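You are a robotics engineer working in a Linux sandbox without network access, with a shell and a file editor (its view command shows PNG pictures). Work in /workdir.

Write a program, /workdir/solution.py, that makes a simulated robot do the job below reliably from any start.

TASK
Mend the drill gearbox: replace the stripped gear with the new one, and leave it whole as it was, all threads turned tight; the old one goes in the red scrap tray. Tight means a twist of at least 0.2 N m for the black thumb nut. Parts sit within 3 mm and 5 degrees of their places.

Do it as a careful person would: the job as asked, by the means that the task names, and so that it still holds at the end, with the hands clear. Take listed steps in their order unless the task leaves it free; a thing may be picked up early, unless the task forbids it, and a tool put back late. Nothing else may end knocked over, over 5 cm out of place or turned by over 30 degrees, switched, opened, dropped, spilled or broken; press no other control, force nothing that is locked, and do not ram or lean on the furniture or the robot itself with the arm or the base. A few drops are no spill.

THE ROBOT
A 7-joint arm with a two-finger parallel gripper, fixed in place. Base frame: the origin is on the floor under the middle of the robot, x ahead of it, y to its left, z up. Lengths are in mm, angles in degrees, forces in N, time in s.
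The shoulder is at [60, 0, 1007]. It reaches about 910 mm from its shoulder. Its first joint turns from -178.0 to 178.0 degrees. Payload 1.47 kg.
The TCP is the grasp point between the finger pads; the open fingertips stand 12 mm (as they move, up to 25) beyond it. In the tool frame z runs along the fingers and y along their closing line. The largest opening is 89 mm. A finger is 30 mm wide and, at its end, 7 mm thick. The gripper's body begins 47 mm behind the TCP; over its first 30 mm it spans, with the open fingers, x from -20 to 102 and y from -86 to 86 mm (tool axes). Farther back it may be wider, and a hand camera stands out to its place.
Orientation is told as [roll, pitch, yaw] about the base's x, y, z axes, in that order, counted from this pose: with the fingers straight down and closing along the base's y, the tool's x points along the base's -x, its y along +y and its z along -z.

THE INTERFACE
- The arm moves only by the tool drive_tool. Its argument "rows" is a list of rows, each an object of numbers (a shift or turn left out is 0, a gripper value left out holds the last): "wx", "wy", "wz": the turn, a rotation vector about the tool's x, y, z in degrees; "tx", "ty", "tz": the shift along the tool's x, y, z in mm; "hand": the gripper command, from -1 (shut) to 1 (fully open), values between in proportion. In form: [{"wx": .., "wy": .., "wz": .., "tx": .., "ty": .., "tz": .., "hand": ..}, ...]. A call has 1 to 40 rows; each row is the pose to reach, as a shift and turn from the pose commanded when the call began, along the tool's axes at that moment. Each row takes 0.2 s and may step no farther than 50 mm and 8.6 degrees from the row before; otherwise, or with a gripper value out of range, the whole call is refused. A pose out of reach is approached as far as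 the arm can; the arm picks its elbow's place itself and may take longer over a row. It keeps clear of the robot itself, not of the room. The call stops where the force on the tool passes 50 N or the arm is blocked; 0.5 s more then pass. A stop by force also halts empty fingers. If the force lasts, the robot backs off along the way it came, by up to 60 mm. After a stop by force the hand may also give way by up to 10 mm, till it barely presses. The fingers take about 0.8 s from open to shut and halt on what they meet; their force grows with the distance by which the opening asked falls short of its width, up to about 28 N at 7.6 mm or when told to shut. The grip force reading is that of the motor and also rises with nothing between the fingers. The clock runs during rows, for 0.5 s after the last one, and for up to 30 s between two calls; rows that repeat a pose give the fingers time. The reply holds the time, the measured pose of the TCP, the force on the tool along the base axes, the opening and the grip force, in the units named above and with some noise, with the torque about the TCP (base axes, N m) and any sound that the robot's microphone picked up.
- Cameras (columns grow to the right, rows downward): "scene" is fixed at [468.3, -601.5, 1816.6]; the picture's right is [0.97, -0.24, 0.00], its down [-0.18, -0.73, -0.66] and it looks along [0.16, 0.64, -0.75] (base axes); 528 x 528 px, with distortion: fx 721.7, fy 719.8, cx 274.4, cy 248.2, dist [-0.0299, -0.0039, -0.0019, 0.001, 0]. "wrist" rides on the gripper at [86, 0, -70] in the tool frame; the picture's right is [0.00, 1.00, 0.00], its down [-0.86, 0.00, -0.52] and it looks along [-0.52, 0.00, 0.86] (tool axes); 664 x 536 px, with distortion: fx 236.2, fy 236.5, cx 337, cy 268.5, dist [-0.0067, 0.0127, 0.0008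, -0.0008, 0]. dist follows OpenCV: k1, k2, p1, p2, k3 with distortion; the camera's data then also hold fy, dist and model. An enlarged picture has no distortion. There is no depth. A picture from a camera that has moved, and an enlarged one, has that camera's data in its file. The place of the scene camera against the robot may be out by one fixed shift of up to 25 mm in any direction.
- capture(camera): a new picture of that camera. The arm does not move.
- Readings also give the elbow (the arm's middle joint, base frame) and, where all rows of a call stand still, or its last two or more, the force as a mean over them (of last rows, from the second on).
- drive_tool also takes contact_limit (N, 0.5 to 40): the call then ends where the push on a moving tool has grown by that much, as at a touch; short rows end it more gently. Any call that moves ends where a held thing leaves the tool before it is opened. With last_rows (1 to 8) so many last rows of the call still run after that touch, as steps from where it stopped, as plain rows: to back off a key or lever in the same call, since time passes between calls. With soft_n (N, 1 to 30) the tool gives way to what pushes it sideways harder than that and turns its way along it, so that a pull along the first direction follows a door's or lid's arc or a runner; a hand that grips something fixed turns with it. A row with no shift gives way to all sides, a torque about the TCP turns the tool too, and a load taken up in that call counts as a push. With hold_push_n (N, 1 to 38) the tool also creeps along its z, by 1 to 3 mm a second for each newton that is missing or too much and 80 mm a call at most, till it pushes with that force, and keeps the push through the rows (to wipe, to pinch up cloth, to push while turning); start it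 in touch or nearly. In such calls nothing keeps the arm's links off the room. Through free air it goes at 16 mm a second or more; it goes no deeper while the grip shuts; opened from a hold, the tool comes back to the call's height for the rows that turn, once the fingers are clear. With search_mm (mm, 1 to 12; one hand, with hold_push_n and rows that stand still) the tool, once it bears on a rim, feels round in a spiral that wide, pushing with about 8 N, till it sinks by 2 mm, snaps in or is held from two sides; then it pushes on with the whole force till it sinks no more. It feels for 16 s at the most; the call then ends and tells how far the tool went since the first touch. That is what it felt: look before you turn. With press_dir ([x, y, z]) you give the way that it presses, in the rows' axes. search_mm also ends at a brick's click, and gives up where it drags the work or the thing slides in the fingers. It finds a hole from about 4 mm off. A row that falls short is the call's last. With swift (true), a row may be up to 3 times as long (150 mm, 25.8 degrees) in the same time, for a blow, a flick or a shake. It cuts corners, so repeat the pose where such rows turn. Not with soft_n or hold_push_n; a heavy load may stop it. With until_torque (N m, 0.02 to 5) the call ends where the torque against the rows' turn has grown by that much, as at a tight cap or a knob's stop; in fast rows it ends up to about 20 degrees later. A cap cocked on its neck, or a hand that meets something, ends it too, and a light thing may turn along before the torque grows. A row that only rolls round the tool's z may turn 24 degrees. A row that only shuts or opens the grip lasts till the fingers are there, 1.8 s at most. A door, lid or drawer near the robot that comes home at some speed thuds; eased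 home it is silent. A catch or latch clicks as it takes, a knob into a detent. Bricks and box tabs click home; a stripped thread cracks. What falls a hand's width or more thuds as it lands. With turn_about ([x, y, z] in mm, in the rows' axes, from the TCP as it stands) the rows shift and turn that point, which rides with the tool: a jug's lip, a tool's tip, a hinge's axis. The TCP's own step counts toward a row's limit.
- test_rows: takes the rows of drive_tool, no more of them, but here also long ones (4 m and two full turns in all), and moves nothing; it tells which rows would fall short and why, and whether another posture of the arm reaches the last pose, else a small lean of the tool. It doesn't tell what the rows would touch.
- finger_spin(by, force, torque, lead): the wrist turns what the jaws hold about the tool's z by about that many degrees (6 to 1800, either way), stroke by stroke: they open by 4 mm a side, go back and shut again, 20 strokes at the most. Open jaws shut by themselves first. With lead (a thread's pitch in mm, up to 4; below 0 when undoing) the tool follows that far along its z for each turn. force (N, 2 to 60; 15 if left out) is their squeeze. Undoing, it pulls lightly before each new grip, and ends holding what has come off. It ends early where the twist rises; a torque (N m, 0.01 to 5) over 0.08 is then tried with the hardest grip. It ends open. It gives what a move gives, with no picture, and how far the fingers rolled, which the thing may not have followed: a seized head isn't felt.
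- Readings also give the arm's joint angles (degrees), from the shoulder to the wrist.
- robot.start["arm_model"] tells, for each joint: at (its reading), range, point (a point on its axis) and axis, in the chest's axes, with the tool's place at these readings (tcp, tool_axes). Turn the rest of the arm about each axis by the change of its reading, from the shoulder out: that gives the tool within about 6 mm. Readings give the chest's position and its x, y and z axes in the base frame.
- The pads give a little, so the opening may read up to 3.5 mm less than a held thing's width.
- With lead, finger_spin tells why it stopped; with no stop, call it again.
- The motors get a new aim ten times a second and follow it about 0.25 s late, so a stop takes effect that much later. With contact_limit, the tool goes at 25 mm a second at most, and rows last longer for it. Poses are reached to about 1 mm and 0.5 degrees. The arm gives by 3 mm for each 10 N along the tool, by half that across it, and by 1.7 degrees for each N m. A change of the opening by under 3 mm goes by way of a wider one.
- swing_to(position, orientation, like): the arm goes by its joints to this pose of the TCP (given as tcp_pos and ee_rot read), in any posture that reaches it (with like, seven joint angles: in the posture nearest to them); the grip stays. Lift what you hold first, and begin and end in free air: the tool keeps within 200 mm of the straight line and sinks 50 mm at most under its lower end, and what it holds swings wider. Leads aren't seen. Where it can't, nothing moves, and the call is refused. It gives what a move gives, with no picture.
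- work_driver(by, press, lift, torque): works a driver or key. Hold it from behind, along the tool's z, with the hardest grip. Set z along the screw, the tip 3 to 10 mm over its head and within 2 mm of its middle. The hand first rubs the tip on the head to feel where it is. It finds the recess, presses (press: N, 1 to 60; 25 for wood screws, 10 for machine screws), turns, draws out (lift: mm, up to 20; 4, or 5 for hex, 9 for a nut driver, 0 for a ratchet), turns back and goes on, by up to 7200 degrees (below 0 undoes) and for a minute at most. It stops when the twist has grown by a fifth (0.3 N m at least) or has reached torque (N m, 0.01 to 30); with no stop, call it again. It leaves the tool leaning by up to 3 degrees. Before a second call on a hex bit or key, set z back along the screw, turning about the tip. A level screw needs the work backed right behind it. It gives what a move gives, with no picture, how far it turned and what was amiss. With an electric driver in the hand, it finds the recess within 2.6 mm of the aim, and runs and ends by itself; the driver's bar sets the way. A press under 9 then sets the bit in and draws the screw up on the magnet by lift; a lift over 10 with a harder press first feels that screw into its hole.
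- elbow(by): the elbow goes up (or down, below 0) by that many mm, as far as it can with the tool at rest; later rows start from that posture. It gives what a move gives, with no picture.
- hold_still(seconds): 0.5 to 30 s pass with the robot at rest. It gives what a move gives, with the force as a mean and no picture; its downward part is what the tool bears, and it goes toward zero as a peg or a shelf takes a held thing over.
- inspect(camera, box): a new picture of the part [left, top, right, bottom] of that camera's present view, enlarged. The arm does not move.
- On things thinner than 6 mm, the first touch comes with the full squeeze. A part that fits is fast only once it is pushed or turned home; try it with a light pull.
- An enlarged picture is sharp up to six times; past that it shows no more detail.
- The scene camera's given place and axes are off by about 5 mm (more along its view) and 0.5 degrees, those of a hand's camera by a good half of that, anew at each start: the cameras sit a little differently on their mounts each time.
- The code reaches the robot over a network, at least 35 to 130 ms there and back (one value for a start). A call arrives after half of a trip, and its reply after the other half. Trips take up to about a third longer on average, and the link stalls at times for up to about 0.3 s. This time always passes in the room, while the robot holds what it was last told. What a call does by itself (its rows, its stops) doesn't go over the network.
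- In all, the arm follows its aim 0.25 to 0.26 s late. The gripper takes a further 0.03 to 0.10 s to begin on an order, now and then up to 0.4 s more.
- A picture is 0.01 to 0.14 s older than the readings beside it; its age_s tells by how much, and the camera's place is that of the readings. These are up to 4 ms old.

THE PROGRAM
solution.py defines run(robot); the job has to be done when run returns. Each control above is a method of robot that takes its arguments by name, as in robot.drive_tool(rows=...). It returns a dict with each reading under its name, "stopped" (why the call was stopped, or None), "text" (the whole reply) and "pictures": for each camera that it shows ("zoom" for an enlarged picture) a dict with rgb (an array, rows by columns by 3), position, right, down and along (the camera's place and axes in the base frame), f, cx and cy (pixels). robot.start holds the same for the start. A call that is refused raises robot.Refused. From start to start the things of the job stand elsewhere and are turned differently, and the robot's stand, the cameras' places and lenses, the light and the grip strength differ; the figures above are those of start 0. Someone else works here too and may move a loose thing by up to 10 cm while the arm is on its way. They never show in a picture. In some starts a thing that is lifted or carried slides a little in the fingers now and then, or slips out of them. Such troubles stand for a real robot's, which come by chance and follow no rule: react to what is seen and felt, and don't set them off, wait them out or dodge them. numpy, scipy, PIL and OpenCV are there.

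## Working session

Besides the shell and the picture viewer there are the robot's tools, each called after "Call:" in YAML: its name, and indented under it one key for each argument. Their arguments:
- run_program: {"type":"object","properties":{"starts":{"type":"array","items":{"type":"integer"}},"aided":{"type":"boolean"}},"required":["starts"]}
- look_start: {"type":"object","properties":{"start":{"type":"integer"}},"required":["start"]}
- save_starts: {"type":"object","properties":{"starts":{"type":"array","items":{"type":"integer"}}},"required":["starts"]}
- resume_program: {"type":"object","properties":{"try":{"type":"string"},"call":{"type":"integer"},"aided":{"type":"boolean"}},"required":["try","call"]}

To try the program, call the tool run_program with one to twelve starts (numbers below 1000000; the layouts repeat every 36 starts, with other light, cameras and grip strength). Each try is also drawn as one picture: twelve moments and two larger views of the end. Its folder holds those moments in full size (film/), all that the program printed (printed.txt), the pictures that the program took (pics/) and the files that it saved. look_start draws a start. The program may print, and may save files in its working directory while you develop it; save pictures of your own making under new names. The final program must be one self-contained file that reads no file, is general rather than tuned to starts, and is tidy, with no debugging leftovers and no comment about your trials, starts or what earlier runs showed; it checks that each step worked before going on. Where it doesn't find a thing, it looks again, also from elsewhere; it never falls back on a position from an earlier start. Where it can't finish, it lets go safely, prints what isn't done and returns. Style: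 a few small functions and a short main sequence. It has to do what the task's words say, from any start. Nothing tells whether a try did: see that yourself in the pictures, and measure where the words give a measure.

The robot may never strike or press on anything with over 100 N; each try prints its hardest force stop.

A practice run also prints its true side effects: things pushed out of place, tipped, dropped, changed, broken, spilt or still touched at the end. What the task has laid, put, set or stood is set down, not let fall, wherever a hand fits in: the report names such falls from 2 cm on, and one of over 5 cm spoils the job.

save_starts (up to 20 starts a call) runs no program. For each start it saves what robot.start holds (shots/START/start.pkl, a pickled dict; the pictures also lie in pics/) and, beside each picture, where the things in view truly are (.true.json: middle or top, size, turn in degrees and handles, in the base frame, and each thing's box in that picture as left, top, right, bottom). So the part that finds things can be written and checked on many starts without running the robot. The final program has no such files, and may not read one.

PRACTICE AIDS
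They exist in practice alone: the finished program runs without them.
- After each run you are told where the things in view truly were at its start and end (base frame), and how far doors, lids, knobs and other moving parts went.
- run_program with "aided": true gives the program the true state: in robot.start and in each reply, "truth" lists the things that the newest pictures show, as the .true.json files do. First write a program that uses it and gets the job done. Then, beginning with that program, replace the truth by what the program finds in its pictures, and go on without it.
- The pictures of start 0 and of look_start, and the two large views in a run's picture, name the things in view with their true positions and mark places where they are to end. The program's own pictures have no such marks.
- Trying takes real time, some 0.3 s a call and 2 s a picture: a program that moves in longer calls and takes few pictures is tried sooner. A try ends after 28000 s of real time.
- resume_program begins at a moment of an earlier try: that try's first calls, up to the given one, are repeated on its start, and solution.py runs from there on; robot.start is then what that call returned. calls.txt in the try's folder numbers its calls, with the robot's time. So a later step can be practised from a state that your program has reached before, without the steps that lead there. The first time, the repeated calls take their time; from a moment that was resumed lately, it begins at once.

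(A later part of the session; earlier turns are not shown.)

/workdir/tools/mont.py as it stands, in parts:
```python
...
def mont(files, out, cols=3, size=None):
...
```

View /workdir/view/all_scene.png

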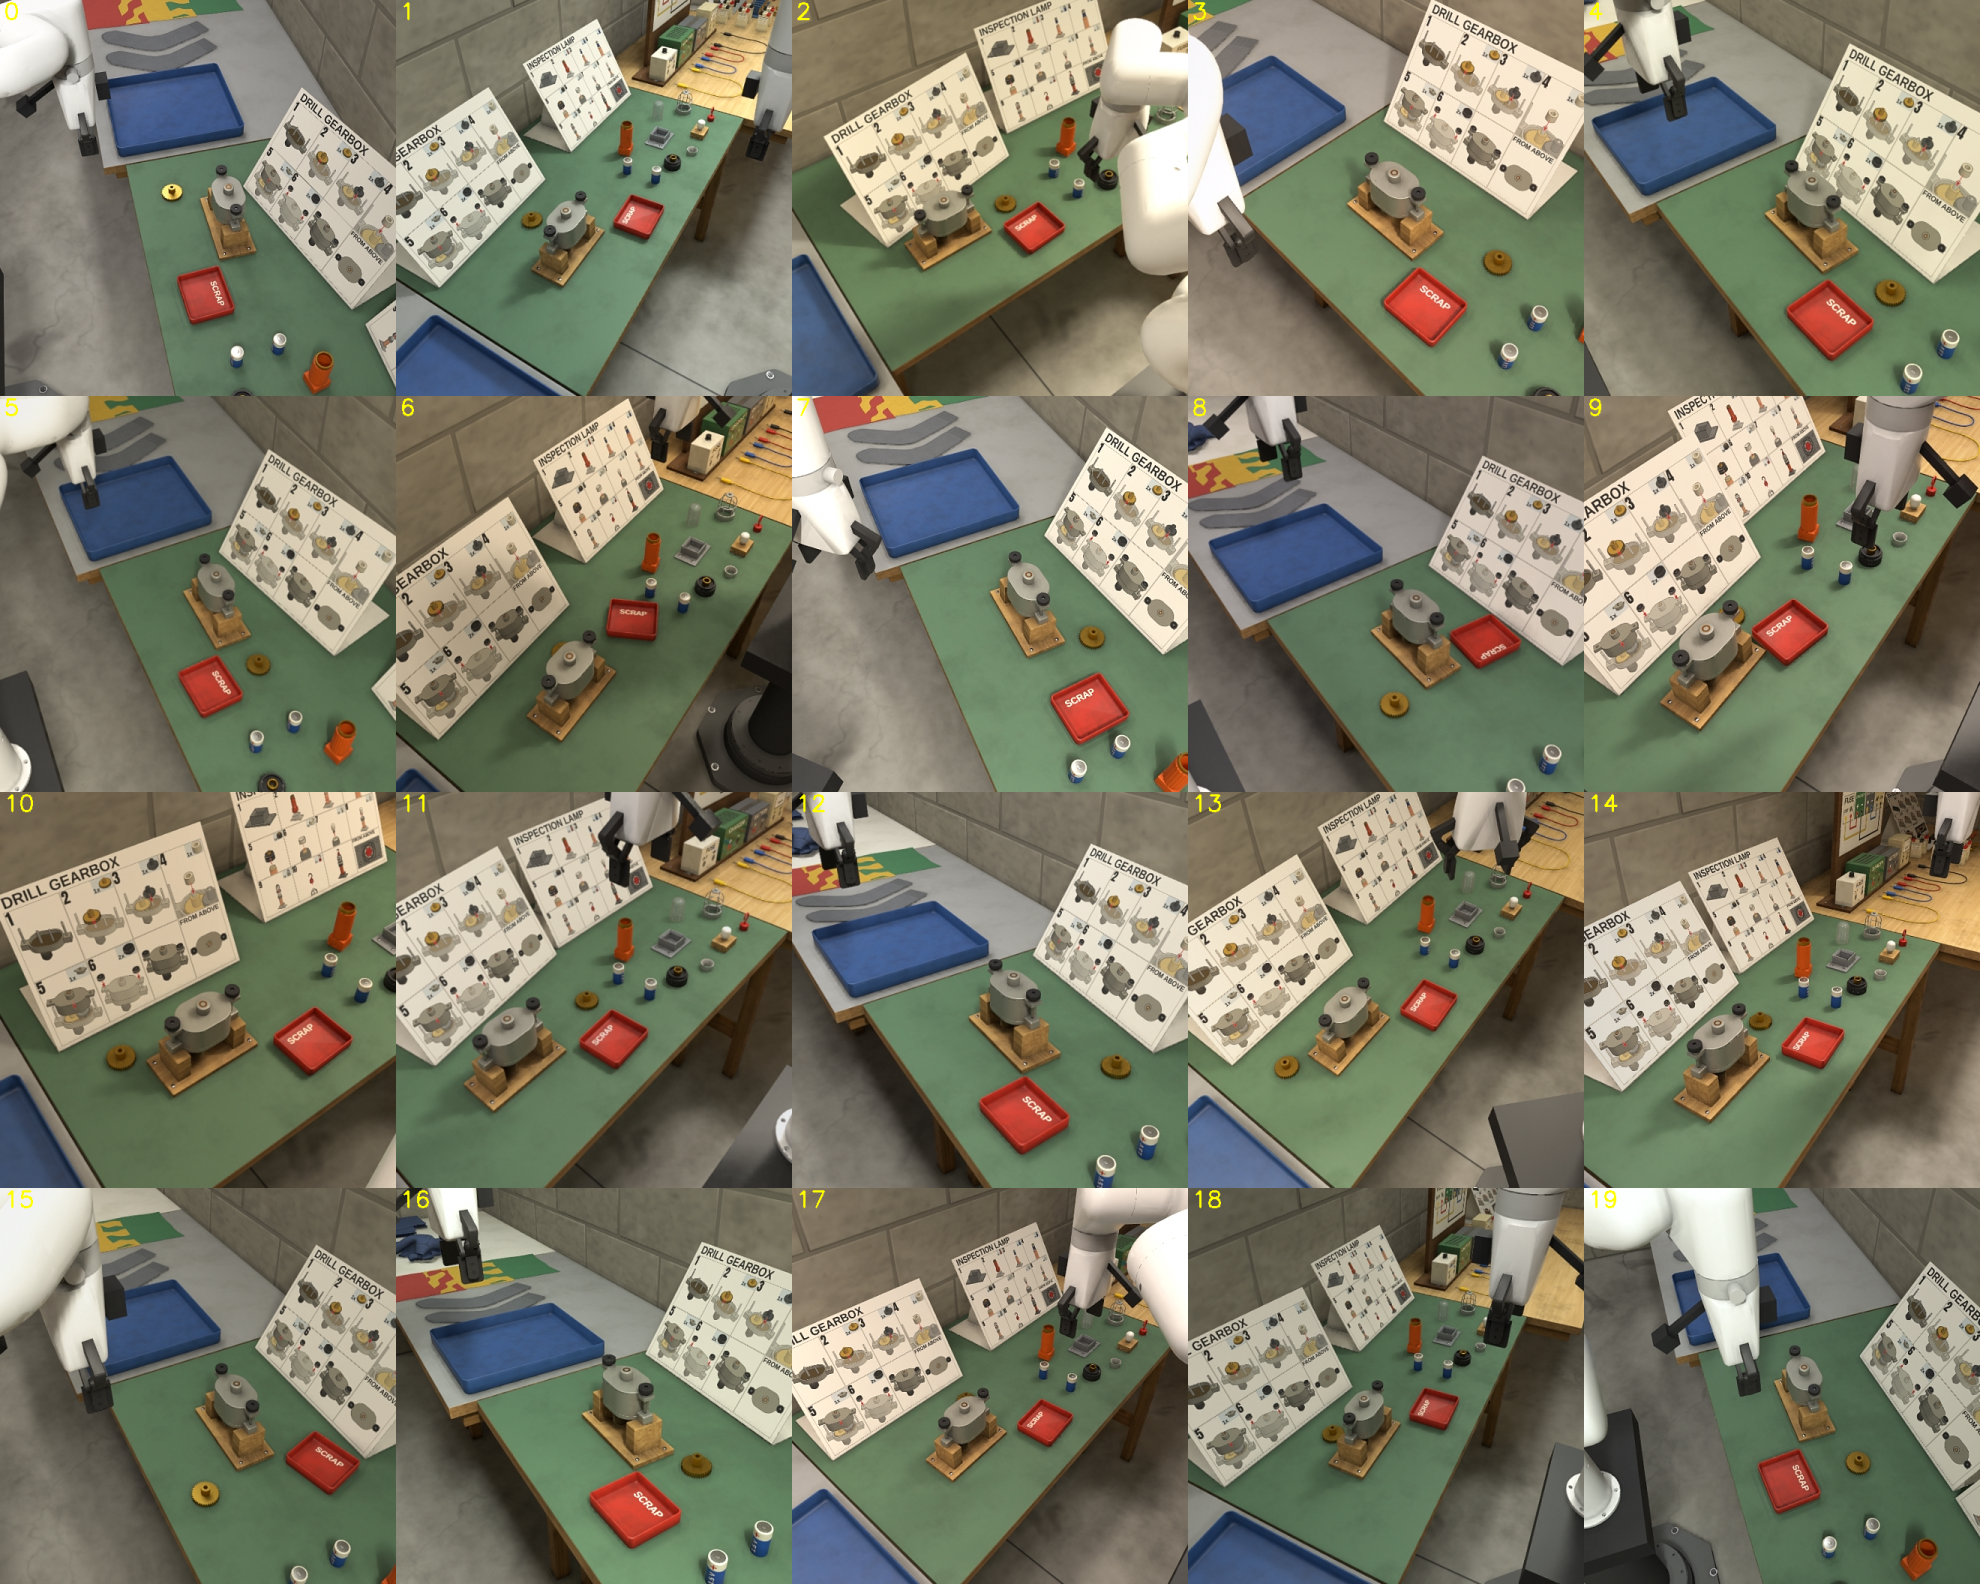

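View /workdir/view/all_wrist.png

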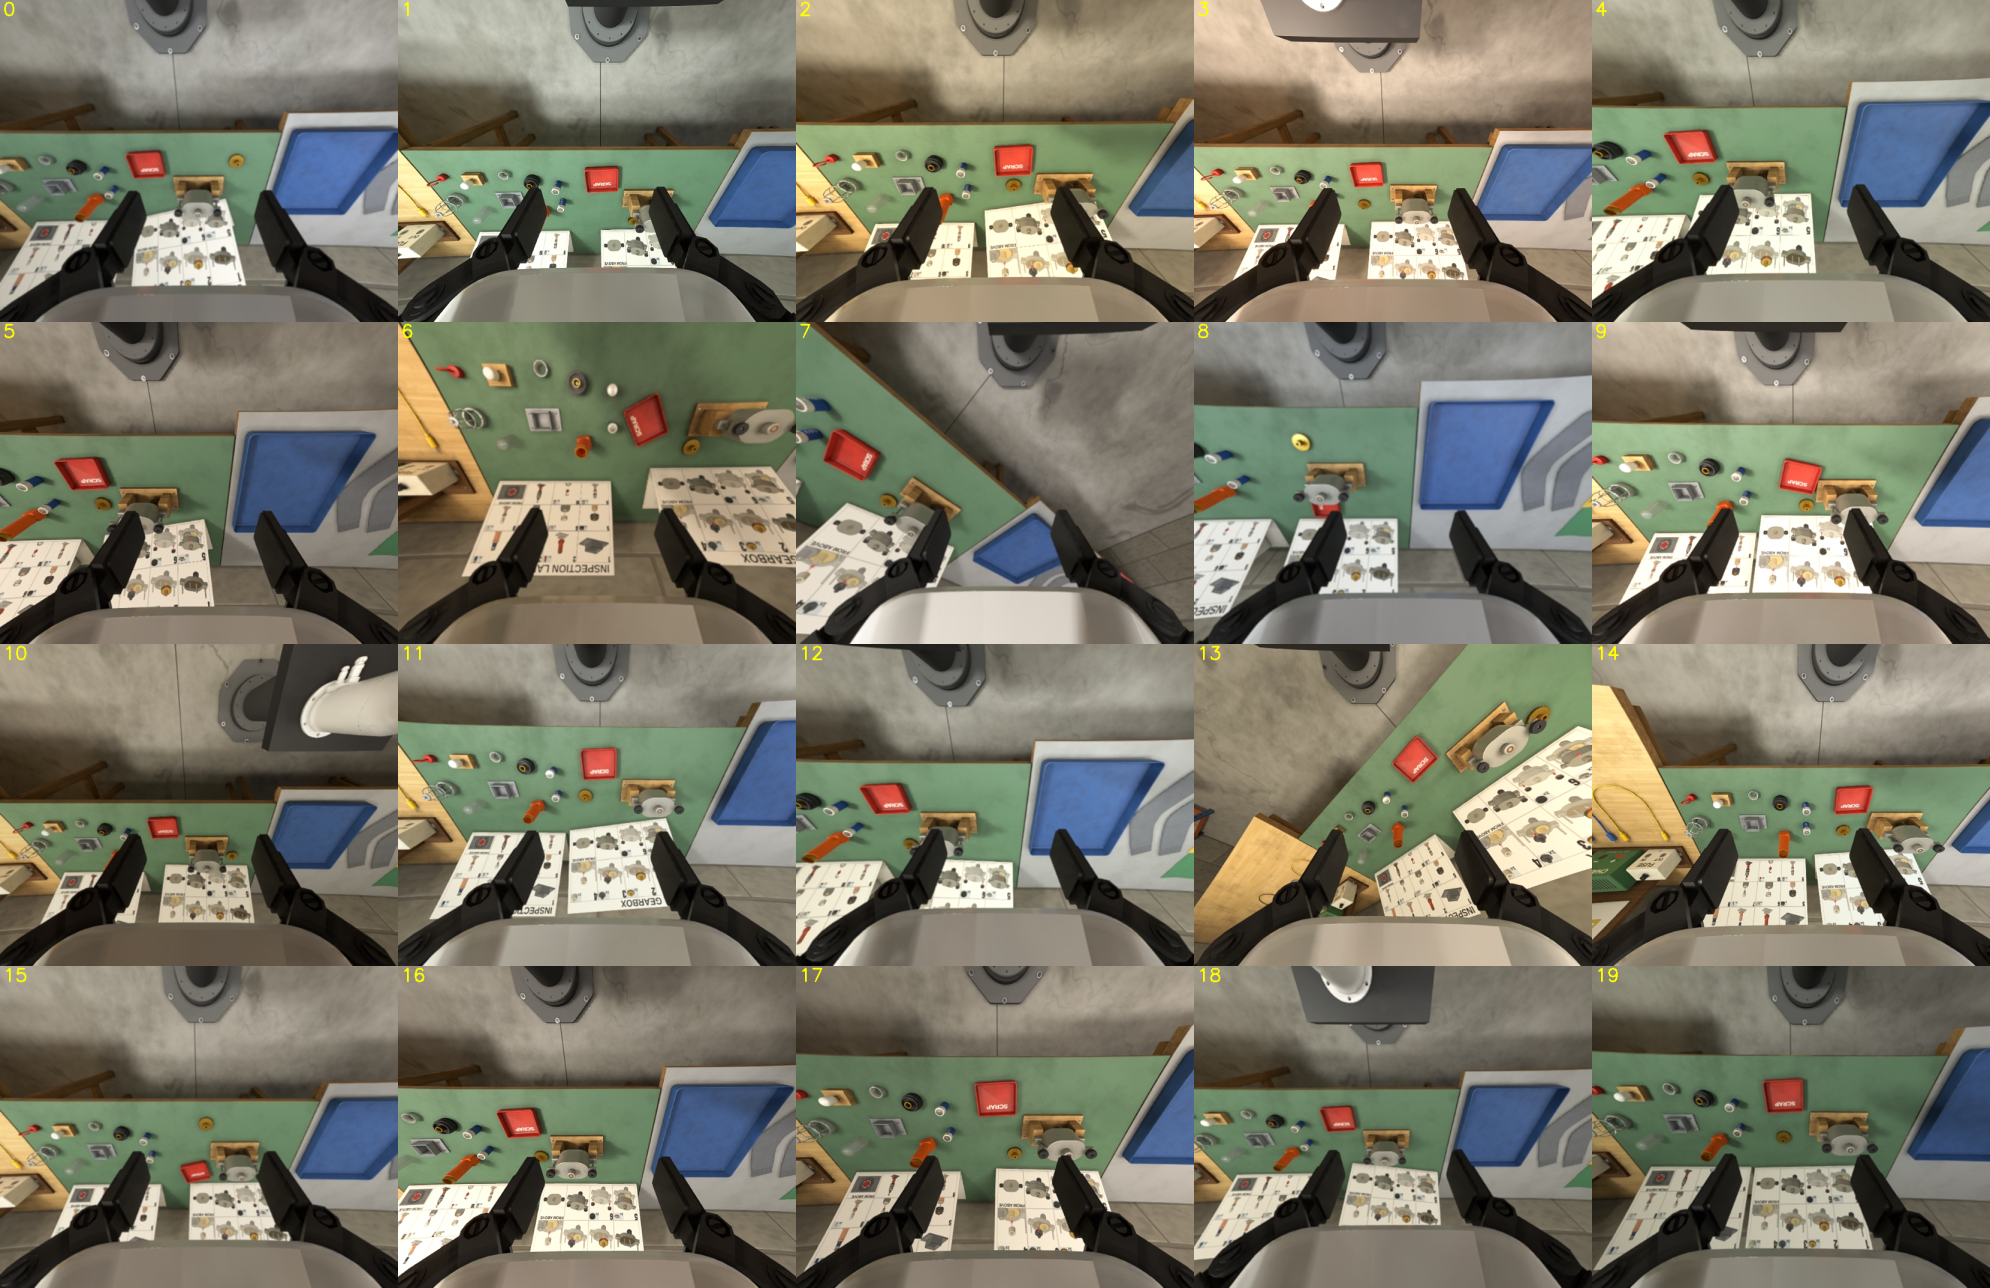

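```bash
cd /workdir && for d in 003 014 015 016 017; do echo $d; ls runs/${d}_start0/pics | grep png | tr '\n' ' '; echo; done; cat tools/mont.py; python3 - <<'E'
import pickle
for i in range(20):
    s=pickle.load(open(f'/workdir/shots/{i}/start.pkl','rb'))
    w=s['pictures']['wrist']
    print(i,s['chest position'],s['joint angles'],s['elbow'],w['f'],w['cx'],w['cy'],w['rgb'].shape,w['dist'],w['model'],s['pictures']['scene']['model'],s['pictures']['scene']['f'])
E
```

```text
003
000_scene.png 000_wrist.png 003_wrist.png 004_zoom.png 007_wrist.png 009_wrist.png 011_wrist.png 014_wrist.png 016_wrist.png 018_wrist.png 023_wrist.png 024_zoom.png 027_zoom.png 028_wrist.png 
014
144_scene.png 152_wrist.png 153_zoom.png 155_wrist.png 156_zoom.png 158_zoom.png 161_zoom.png 163_zoom.png 
015
164_zoom.png 171_zoom.png 183_zoom.png 195_zoom.png 202_zoom.png 204_zoom.png 211_zoom.png 218_zoom.png 220_zoom.png 
016
209_zoom.png 213_zoom.png 216_zoom.png 224_zoom.png 228_zoom.png 230_zoom.png 
017
232_zoom.png 241_zoom.png 249_zoom.png 251_zoom.png 259_zoom.png 267_wrist.png 269_wrist.png 277_zoom.png 285_zoom.png 287_zoom.png 
import sys, cv2, numpy as np
def mont(files, out, cols=3, size=None):
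    ims=[cv2.imread(f) if isinstance(f,str) else f for f in files]
    if size:
        ims=[cv2.resize(i,(size,int(round(i.shape[0]*size/i.shape[1]))),interpolation=cv2.INTER_AREA if size<i.shape[1] else cv2.INTER_CUBIC) for i in ims]
    h=max(i.shape[0] for i in ims); w=max(i.shape[1] for i in ims)
    rows=(len(ims)+cols-1)//cols
    M=np.zeros((rows*h,cols*w,3),np.uint8)
    for k,i in enumerate(ims):
        M[(k//cols)*h:(k//cols)*h+i.shape[0],(k%cols)*w:(k%cols)*w+i.shape[1]]=i
    cv2.imwrite(out,M)
if __name__=='__main__':
    out=sys.argv[1]; cols=int(sys.argv[2]); size=int(sys.argv[3]) or None
    mont(sys.argv[4:],out,cols,size)
0 [0.1, -0.1, 1007.0] [70.5, -13.8, -37.3, 105.4, -8.3, 85.7, -145.4] [83.6, -35.7, 1303.6] 236.2 337.0 268.5 (536, 664, 3) [-0.0067  0.0127  0.0008 -0.0008  0.    ] radial radial 721.7
1 [-0.0, 0.0, 1007.1] [63.3, -51.0, -45.6, 122.7, -34.0, 96.8, -154.0] [0.6, -200.0, 1219.9] 236.2 337.0 268.5 (536, 664, 3) [-0.0067  0.0127  0.0008 -0.0008  0.    ] radial radial 520.5
2 [0.1, 0.0, 1007.0] [-82.7, -52.8, 52.0, 119.4, 39.3, 97.6, 141.2] [75.7, 218.2, 1210.4] 236.2 337.0 268.5 (536, 664, 3) [-0.0067  0.0127  0.0008 -0.0008  0.    ] radial radial 721.7
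3 [0.0, -0.1, 1006.9] [59.1, -34.1, -18.9, 120.4, -10.5, 92.2, -137.1] [9.2, -112.8, 1276.8] 236.2 337.0 268.5 (536, 664, 3) [-0.0067  0.0127  0.0008 -0.0008  0.    ] radial radial 665.1
4 [-0.1, 0.1, 1007.0] [61.3, -15.3, -26.9, 113.6, -7.0, 80.1, -143.6] [63.5, -41.7, 1302.5] 236.2 337.0 268.5 (536, 664, 3) [-0.0067  0.0127  0.0008 -0.0008  0.    ] radial radial 658.0
5 [-0.0, 0.0, 1006.8] [45.7, 2.3, 0.6, 96.9, 0.0, 80.8, -133.6] [104.1, 44.7, 1297.9] 236.2 337.0 268.5 (536, 664, 3) [-0.0067  0.0127  0.0008 -0.0008  0.    ] radial radial 721.7
6 [0.0, -0.1, 1007.0] [93.5, -23.7, -54.1, 99.9, -19.0, 94.2, -139.6] [108.9, -86.1, 1288.7] 236.2 337.0 268.5 (536, 664, 3) [-0.0067  0.0127  0.0008 -0.0008  0.    ] radial radial 585.4
7 [0.0, -0.0, 1007.0] [-82.6, -44.8, 43.2, 125.6, 28.8, 90.3, 131.3] [75.1, 181.9, 1244.2] 236.2 337.0 268.5 (536, 664, 3) [-0.0067  0.0127  0.0008 -0.0008  0.    ] radial radial 602.3
8 [-0.1, -0.0, 1007.1] [38.3, -2.2, 0.2, 94.6, 0.0, 87.6, -141.5] [93.5, 25.9, 1305.0] 236.2 337.0 268.5 (536, 664, 3) [-0.0067  0.0127  0.0008 -0.0008  0.    ] radial radial 608.7
9 [0.0, -0.1, 1007.1] [68.9, -37.3, -35.8, 124.5, -20.8, 87.4, -140.0] [36.2, -144.5, 1265.9] 236.2 337.0 268.5 (536, 664, 3) [-0.0067  0.0127  0.0008 -0.0008  0.    ] radial radial 652.9
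10 [-0.1, -0.0, 1007.0] [-72.7, -21.3, 0.0, 109.0, 0.0, 92.3, 107.2] [43.0, 56.6, 1296.6] 236.2 337.0 268.5 (536, 664, 3) [-0.0067  0.0127  0.0008 -0.0008  0.    ] radial radial 721.7
11 [-0.0, -0.2, 1007.0] [84.5, -36.5, -48.1, 101.2, -27.0, 103.5, -144.1] [87.0, -149.0, 1263.8] 236.2 337.0 268.5 (536, 664, 3) [-0.0067  0.0127  0.0008 -0.0008  0.    ] radial radial 601.1
12 [0.1, 0.0, 1007.1] [43.2, -7.0, 0.0, 106.5, 0.0, 80.5, -136.9] [71.5, 9.2, 1303.6] 236.2 337.0 268.5 (536, 664, 3) [-0.0067  0.0127  0.0008 -0.0008  0.    ] radial radial 662.7
13 [0.0, 0.0, 1007.0] [35.7, -8.6, -0.8, 94.9, -0.1, 93.7, -145.1] [65.3, 5.9, 1306.2] 236.2 337.0 268.5 (536, 664, 3) [-0.0067  0.0127  0.0008 -0.0008  0.    ] radial radial 547.2
14 [-0.1, 0.1, 1007.1] [-36.6, -9.1, 0.3, 102.3, 0.0, 86.8, 143.7] [63.6, -1.2, 1304.0] 236.2 337.0 268.5 (536, 664, 3) [-0.0067  0.0127  0.0008 -0.0008  0.    ] radial radial 553.3
15 [-0.1, -0.1, 1007.1] [89.7, -54.5, -48.1, 109.6, -39.7, 108.6, -138.0] [97.4, -218.7, 1207.1] 236.2 337.0 268.5 (536, 664, 3) [-0.0067  0.0127  0.0008 -0.0008  0.    ] radial radial 618.5
16 [0.0, -0.0, 1006.9] [35.1, -5.7, 0.9, 101.7, 0.1, 84.0, -144.1] [79.2, 13.6, 1305.6] 236.2 337.0 268.5 (536, 664, 3) [-0.0067  0.0127  0.0008 -0.0008  0.    ] radial radial 661.7
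17 [-0.0, 0.2, 1007.1] [71.9, 49.0, -113.6, 100.5, 44.6, 100.3, 138.2] [172.1, 180.2, 1216.2] 236.2 337.0 268.5 (536, 664, 3) [-0.0067  0.0127  0.0008 -0.0008  0.    ] radial radial 527.7
18 [0.1, 0.1, 1006.9] [58.3, -39.9, -17.5, 116.2, -11.3, 102.1, -137.7] [-2.5, -136.5, 1261.4] 236.2 337.0 268.5 (536, 664, 3) [-0.0067  0.0127  0.0008 -0.0008  0.    ] radial radial 531.3
19 [0.0, -0.1, 1007.3] [-93.5, -51.2, 48.4, 114.1, 36.6, 102.5, 130.8] [111.8, 205.4, 1219.8] 236.2 337.0 268.5 (536, 664, 3) [-0.0067  0.0127  0.0008 -0.0008  0.    ] radial radial 554.5
```

```bash
cd /workdir && python3 tools/mont.py view/a.png 4 498 runs/003_start0/pics/{004_zoom,024_zoom,027_zoom,007_wrist}.png runs/014_start0/pics/{153_zoom,156_zoom,158_zoom,152_wrist}.png runs/015_start0/pics/{171,183,195,204}_zoom.png runs/017_start0/pics/{232,241,259,277}_zoom.png
```

```text
(no output)
```

View /workdir/view/a.png

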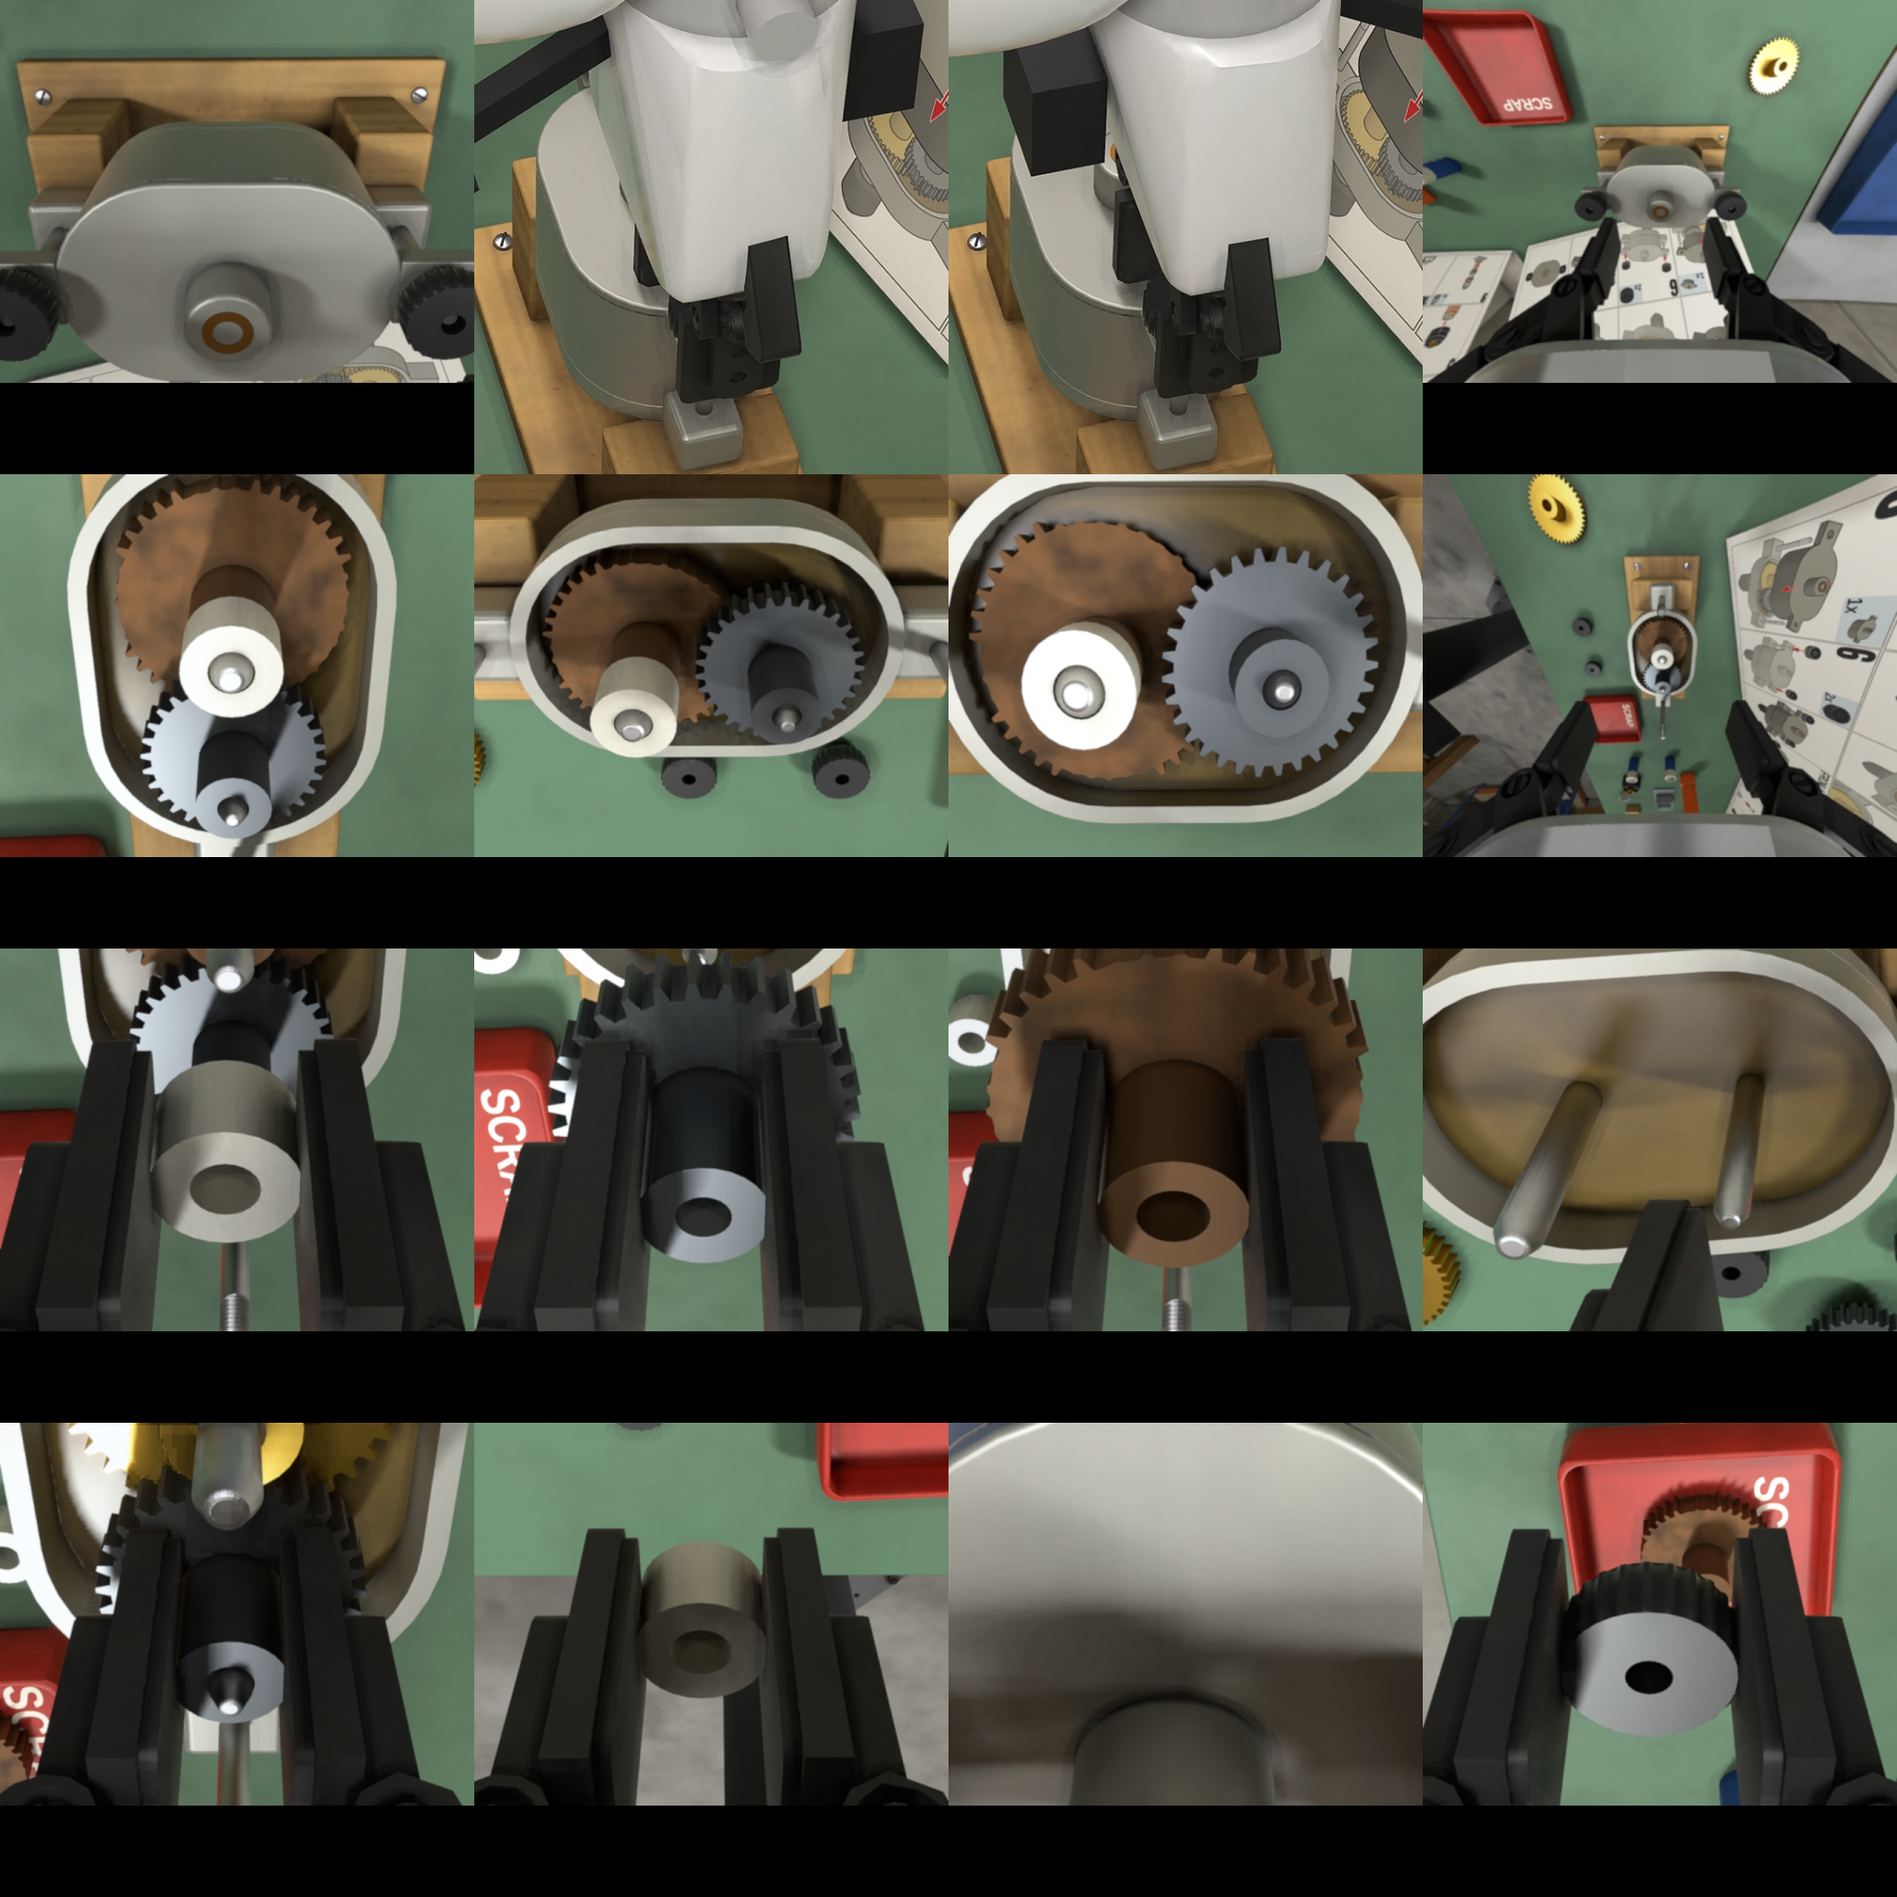

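```bash
cd /workdir && mkdir -p v && cat > v/common.py <<'E'
import pickle, json, numpy as np, cv2, sys
sys.path.insert(0,'/workdir/tools'); from mont import mont
np.set_printoptions(precision=2, suppress=True, linewidth=200)
def start(i): return pickle.load(open(f'/workdir/shots/{i}/start.pkl','rb'))
def things(i):
    t=json.load(open(f'/workdir/shots/{i}/pics/000_scene.true.json'))['things']+json.load(open(f'/workdir/shots/{i}/pics/000_wrist.true.json'))['things']
    return t
def thing(i,n):
    for t in things(i):
        if t['name']==n: return t
def pixels(pic,P):
    d=np.asarray(P,float)-pic['position']
    z=np.maximum(d@pic['along'],1.0); x=d@pic['right']/z; y=d@pic['down']/z
    k1,k2,p1,p2,k3=pic.get('dist',np.zeros(5))
    r2=np.minimum(x*x+y*y,4.0); g=1+r2*(k1+r2*(k2+r2*k3))
    x,y=x*g+2*p1*x*y+p2*(r2+2*x*x), y*g+p1*(r2+2*y*y)+2*p2*x*y
    return np.stack([pic['cx']+pic['f']*x,pic['cy']+pic.get('fy',pic['f'])*y],-1)
def ortho(pic,c,z,half,step,yaw=0,img=None):
    a=np.arange(-half,half+step/2,step); U,V=np.meshgrid(-a,-a,indexing='ij')
    cs,sn=np.cos(np.radians(yaw)),np.sin(np.radians(yaw))
    P=np.stack([c[0]+cs*U-sn*V,c[1]+sn*U+cs*V,np.full_like(U,z)],-1)
    uv=pixels(pic,P).astype(np.float32)
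    return cv2.remap(pic['rgb'] if img is None else img,uv[...,0],uv[...,1],cv2.INTER_LINEAR)
def load(path):
    j=json.load(open(path[:-4]+'.json')); p={k:(np.array(v) if isinstance(v,list) else v) for k,v in j.items()}
    p['rgb']=cv2.imread(path)[:,:,::-1].copy(); return p
E
cat > v/t1.py <<'E'
from common import *
ims=[]
for i in range(20):
    s=start(i); c=thing(i,'gearbox cover')
    for cam in ('scene','wrist'):
        p=s['pictures'][cam]; rgb=p['rgb'].astype(float)
        r,g,b=rgb[...,0],rgb[...,1],rgb[...,2]
        m=(g>1.12*r)&(g>1.12*b)&(g>40)
        med=np.median(rgb[m],0)
        print(i,cam,m.mean().round(2),med,(med/med[1]),end=' | ')
    print()
    ims.append(ortho(s['pictures']['scene'],c['centre'],740,400,2,c['yaw']+90)[:,:,::-1])
mont(ims,'/workdir/view/a.png',5)
print(set(t['name'] for i in range(20) for t in things(i)))
print(open('/workdir/runs/003_start0/pics/004_zoom.json').read())
E
cd v && python3 t1.py
```

```text
0 scene 0.22 [ 90. 114.  89.] [0.79 1.   0.78] | 0 wrist 0.13 [102. 132. 105.] [0.77 1.   0.8 ] | 
1 scene 0.25 [103. 134. 105.] [0.77 1.   0.78] | 1 wrist 0.14 [118. 157. 122.] [0.75 1.   0.78] | 
2 scene 0.21 [103. 125.  86.] [0.82 1.   0.69] | 2 wrist 0.17 [129. 155. 105.] [0.83 1.   0.68] | 
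3 scene 0.32 [111. 134.  98.] [0.83 1.   0.73] | 3 wrist 0.09 [152. 174. 127.] [0.87 1.   0.73] | 
4 scene 0.22 [101. 129.  92.] [0.78 1.   0.71] | 4 wrist 0.14 [123. 157. 116.] [0.78 1.   0.74] | 
5 scene 0.26 [ 87. 109.  80.] [0.8  1.   0.73] | 5 wrist 0.13 [102. 125.  92.] [0.82 1.   0.74] | 
6 scene 0.31 [ 85. 101.  71.] [0.84 1.   0.7 ] | 6 wrist 0.34 [ 96. 113.  79.] [0.85 1.   0.7 ] | 
7 scene 0.27 [108. 136. 103.] [0.79 1.   0.76] | 7 wrist 0.16 [103. 131. 100.] [0.79 1.   0.76] | 
8 scene 0.25 [ 93. 116.  90.] [0.8  1.   0.78] | 8 wrist 0.17 [106. 139. 115.] [0.76 1.   0.83] | 
9 scene 0.31 [109. 131.  98.] [0.83 1.   0.75] | 9 wrist 0.2 [141. 170. 129.] [0.83 1.   0.76] | 
10 scene 0.35 [ 94. 112.  79.] [0.84 1.   0.71] | 10 wrist 0.09 [ 99. 122.  87.] [0.81 1.   0.71] | 
11 scene 0.3 [ 95. 119.  89.] [0.8  1.   0.75] | 11 wrist 0.2 [117. 147. 114.] [0.8  1.   0.78] | 
12 scene 0.26 [ 96. 124.  93.] [0.77 1.   0.75] | 12 wrist 0.14 [114. 147. 111.] [0.78 1.   0.76] | 
13 scene 0.26 [107. 130.  93.] [0.82 1.   0.72] | 13 wrist 0.2 [124. 146. 104.] [0.85 1.   0.71] | 
14 scene 0.26 [106. 130.  96.] [0.82 1.   0.74] | 14 wrist 0.16 [115. 144. 108.] [0.8  1.   0.75] | 
15 scene 0.25 [ 85. 108.  79.] [0.79 1.   0.73] | 15 wrist 0.13 [110. 138. 104.] [0.8  1.   0.75] | 
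16 scene 0.25 [100. 132.  97.] [0.76 1.   0.73] | 16 wrist 0.14 [118. 144. 108.] [0.82 1.   0.75] | 
17 scene 0.24 [ 98. 119.  89.] [0.82 1.   0.75] | 17 wrist 0.23 [ 97. 118.  88.] [0.82 1.   0.75] | 
18 scene 0.22 [ 85. 110.  83.] [0.77 1.   0.75] | 18 wrist 0.12 [ 98. 125.  95.] [0.78 1.   0.76] | 
19 scene 0.27 [ 77. 100.  76.] [0.77 1.   0.76] | 19 wrist 0.22 [ 84. 109.  82.] [0.77 1.   0.75] | 
{'black thumb nut', 'reflector', 'new gear', 'lamp head', 'red scrap tray', 'dry cell', 'scrap', 'lamp handle', 'gearbox cover'}
{"position": [628.0, 180.8, 1000.6], "right": [-0.0007, 1.0, 0.0011], "down": [0.8562, 0.0001, 0.5166], "along": [0.5166, 0.0013, -0.8562], "f": 744.8, "cx": 331.4, "cy": 374.0, "age_s": 0.047}
```

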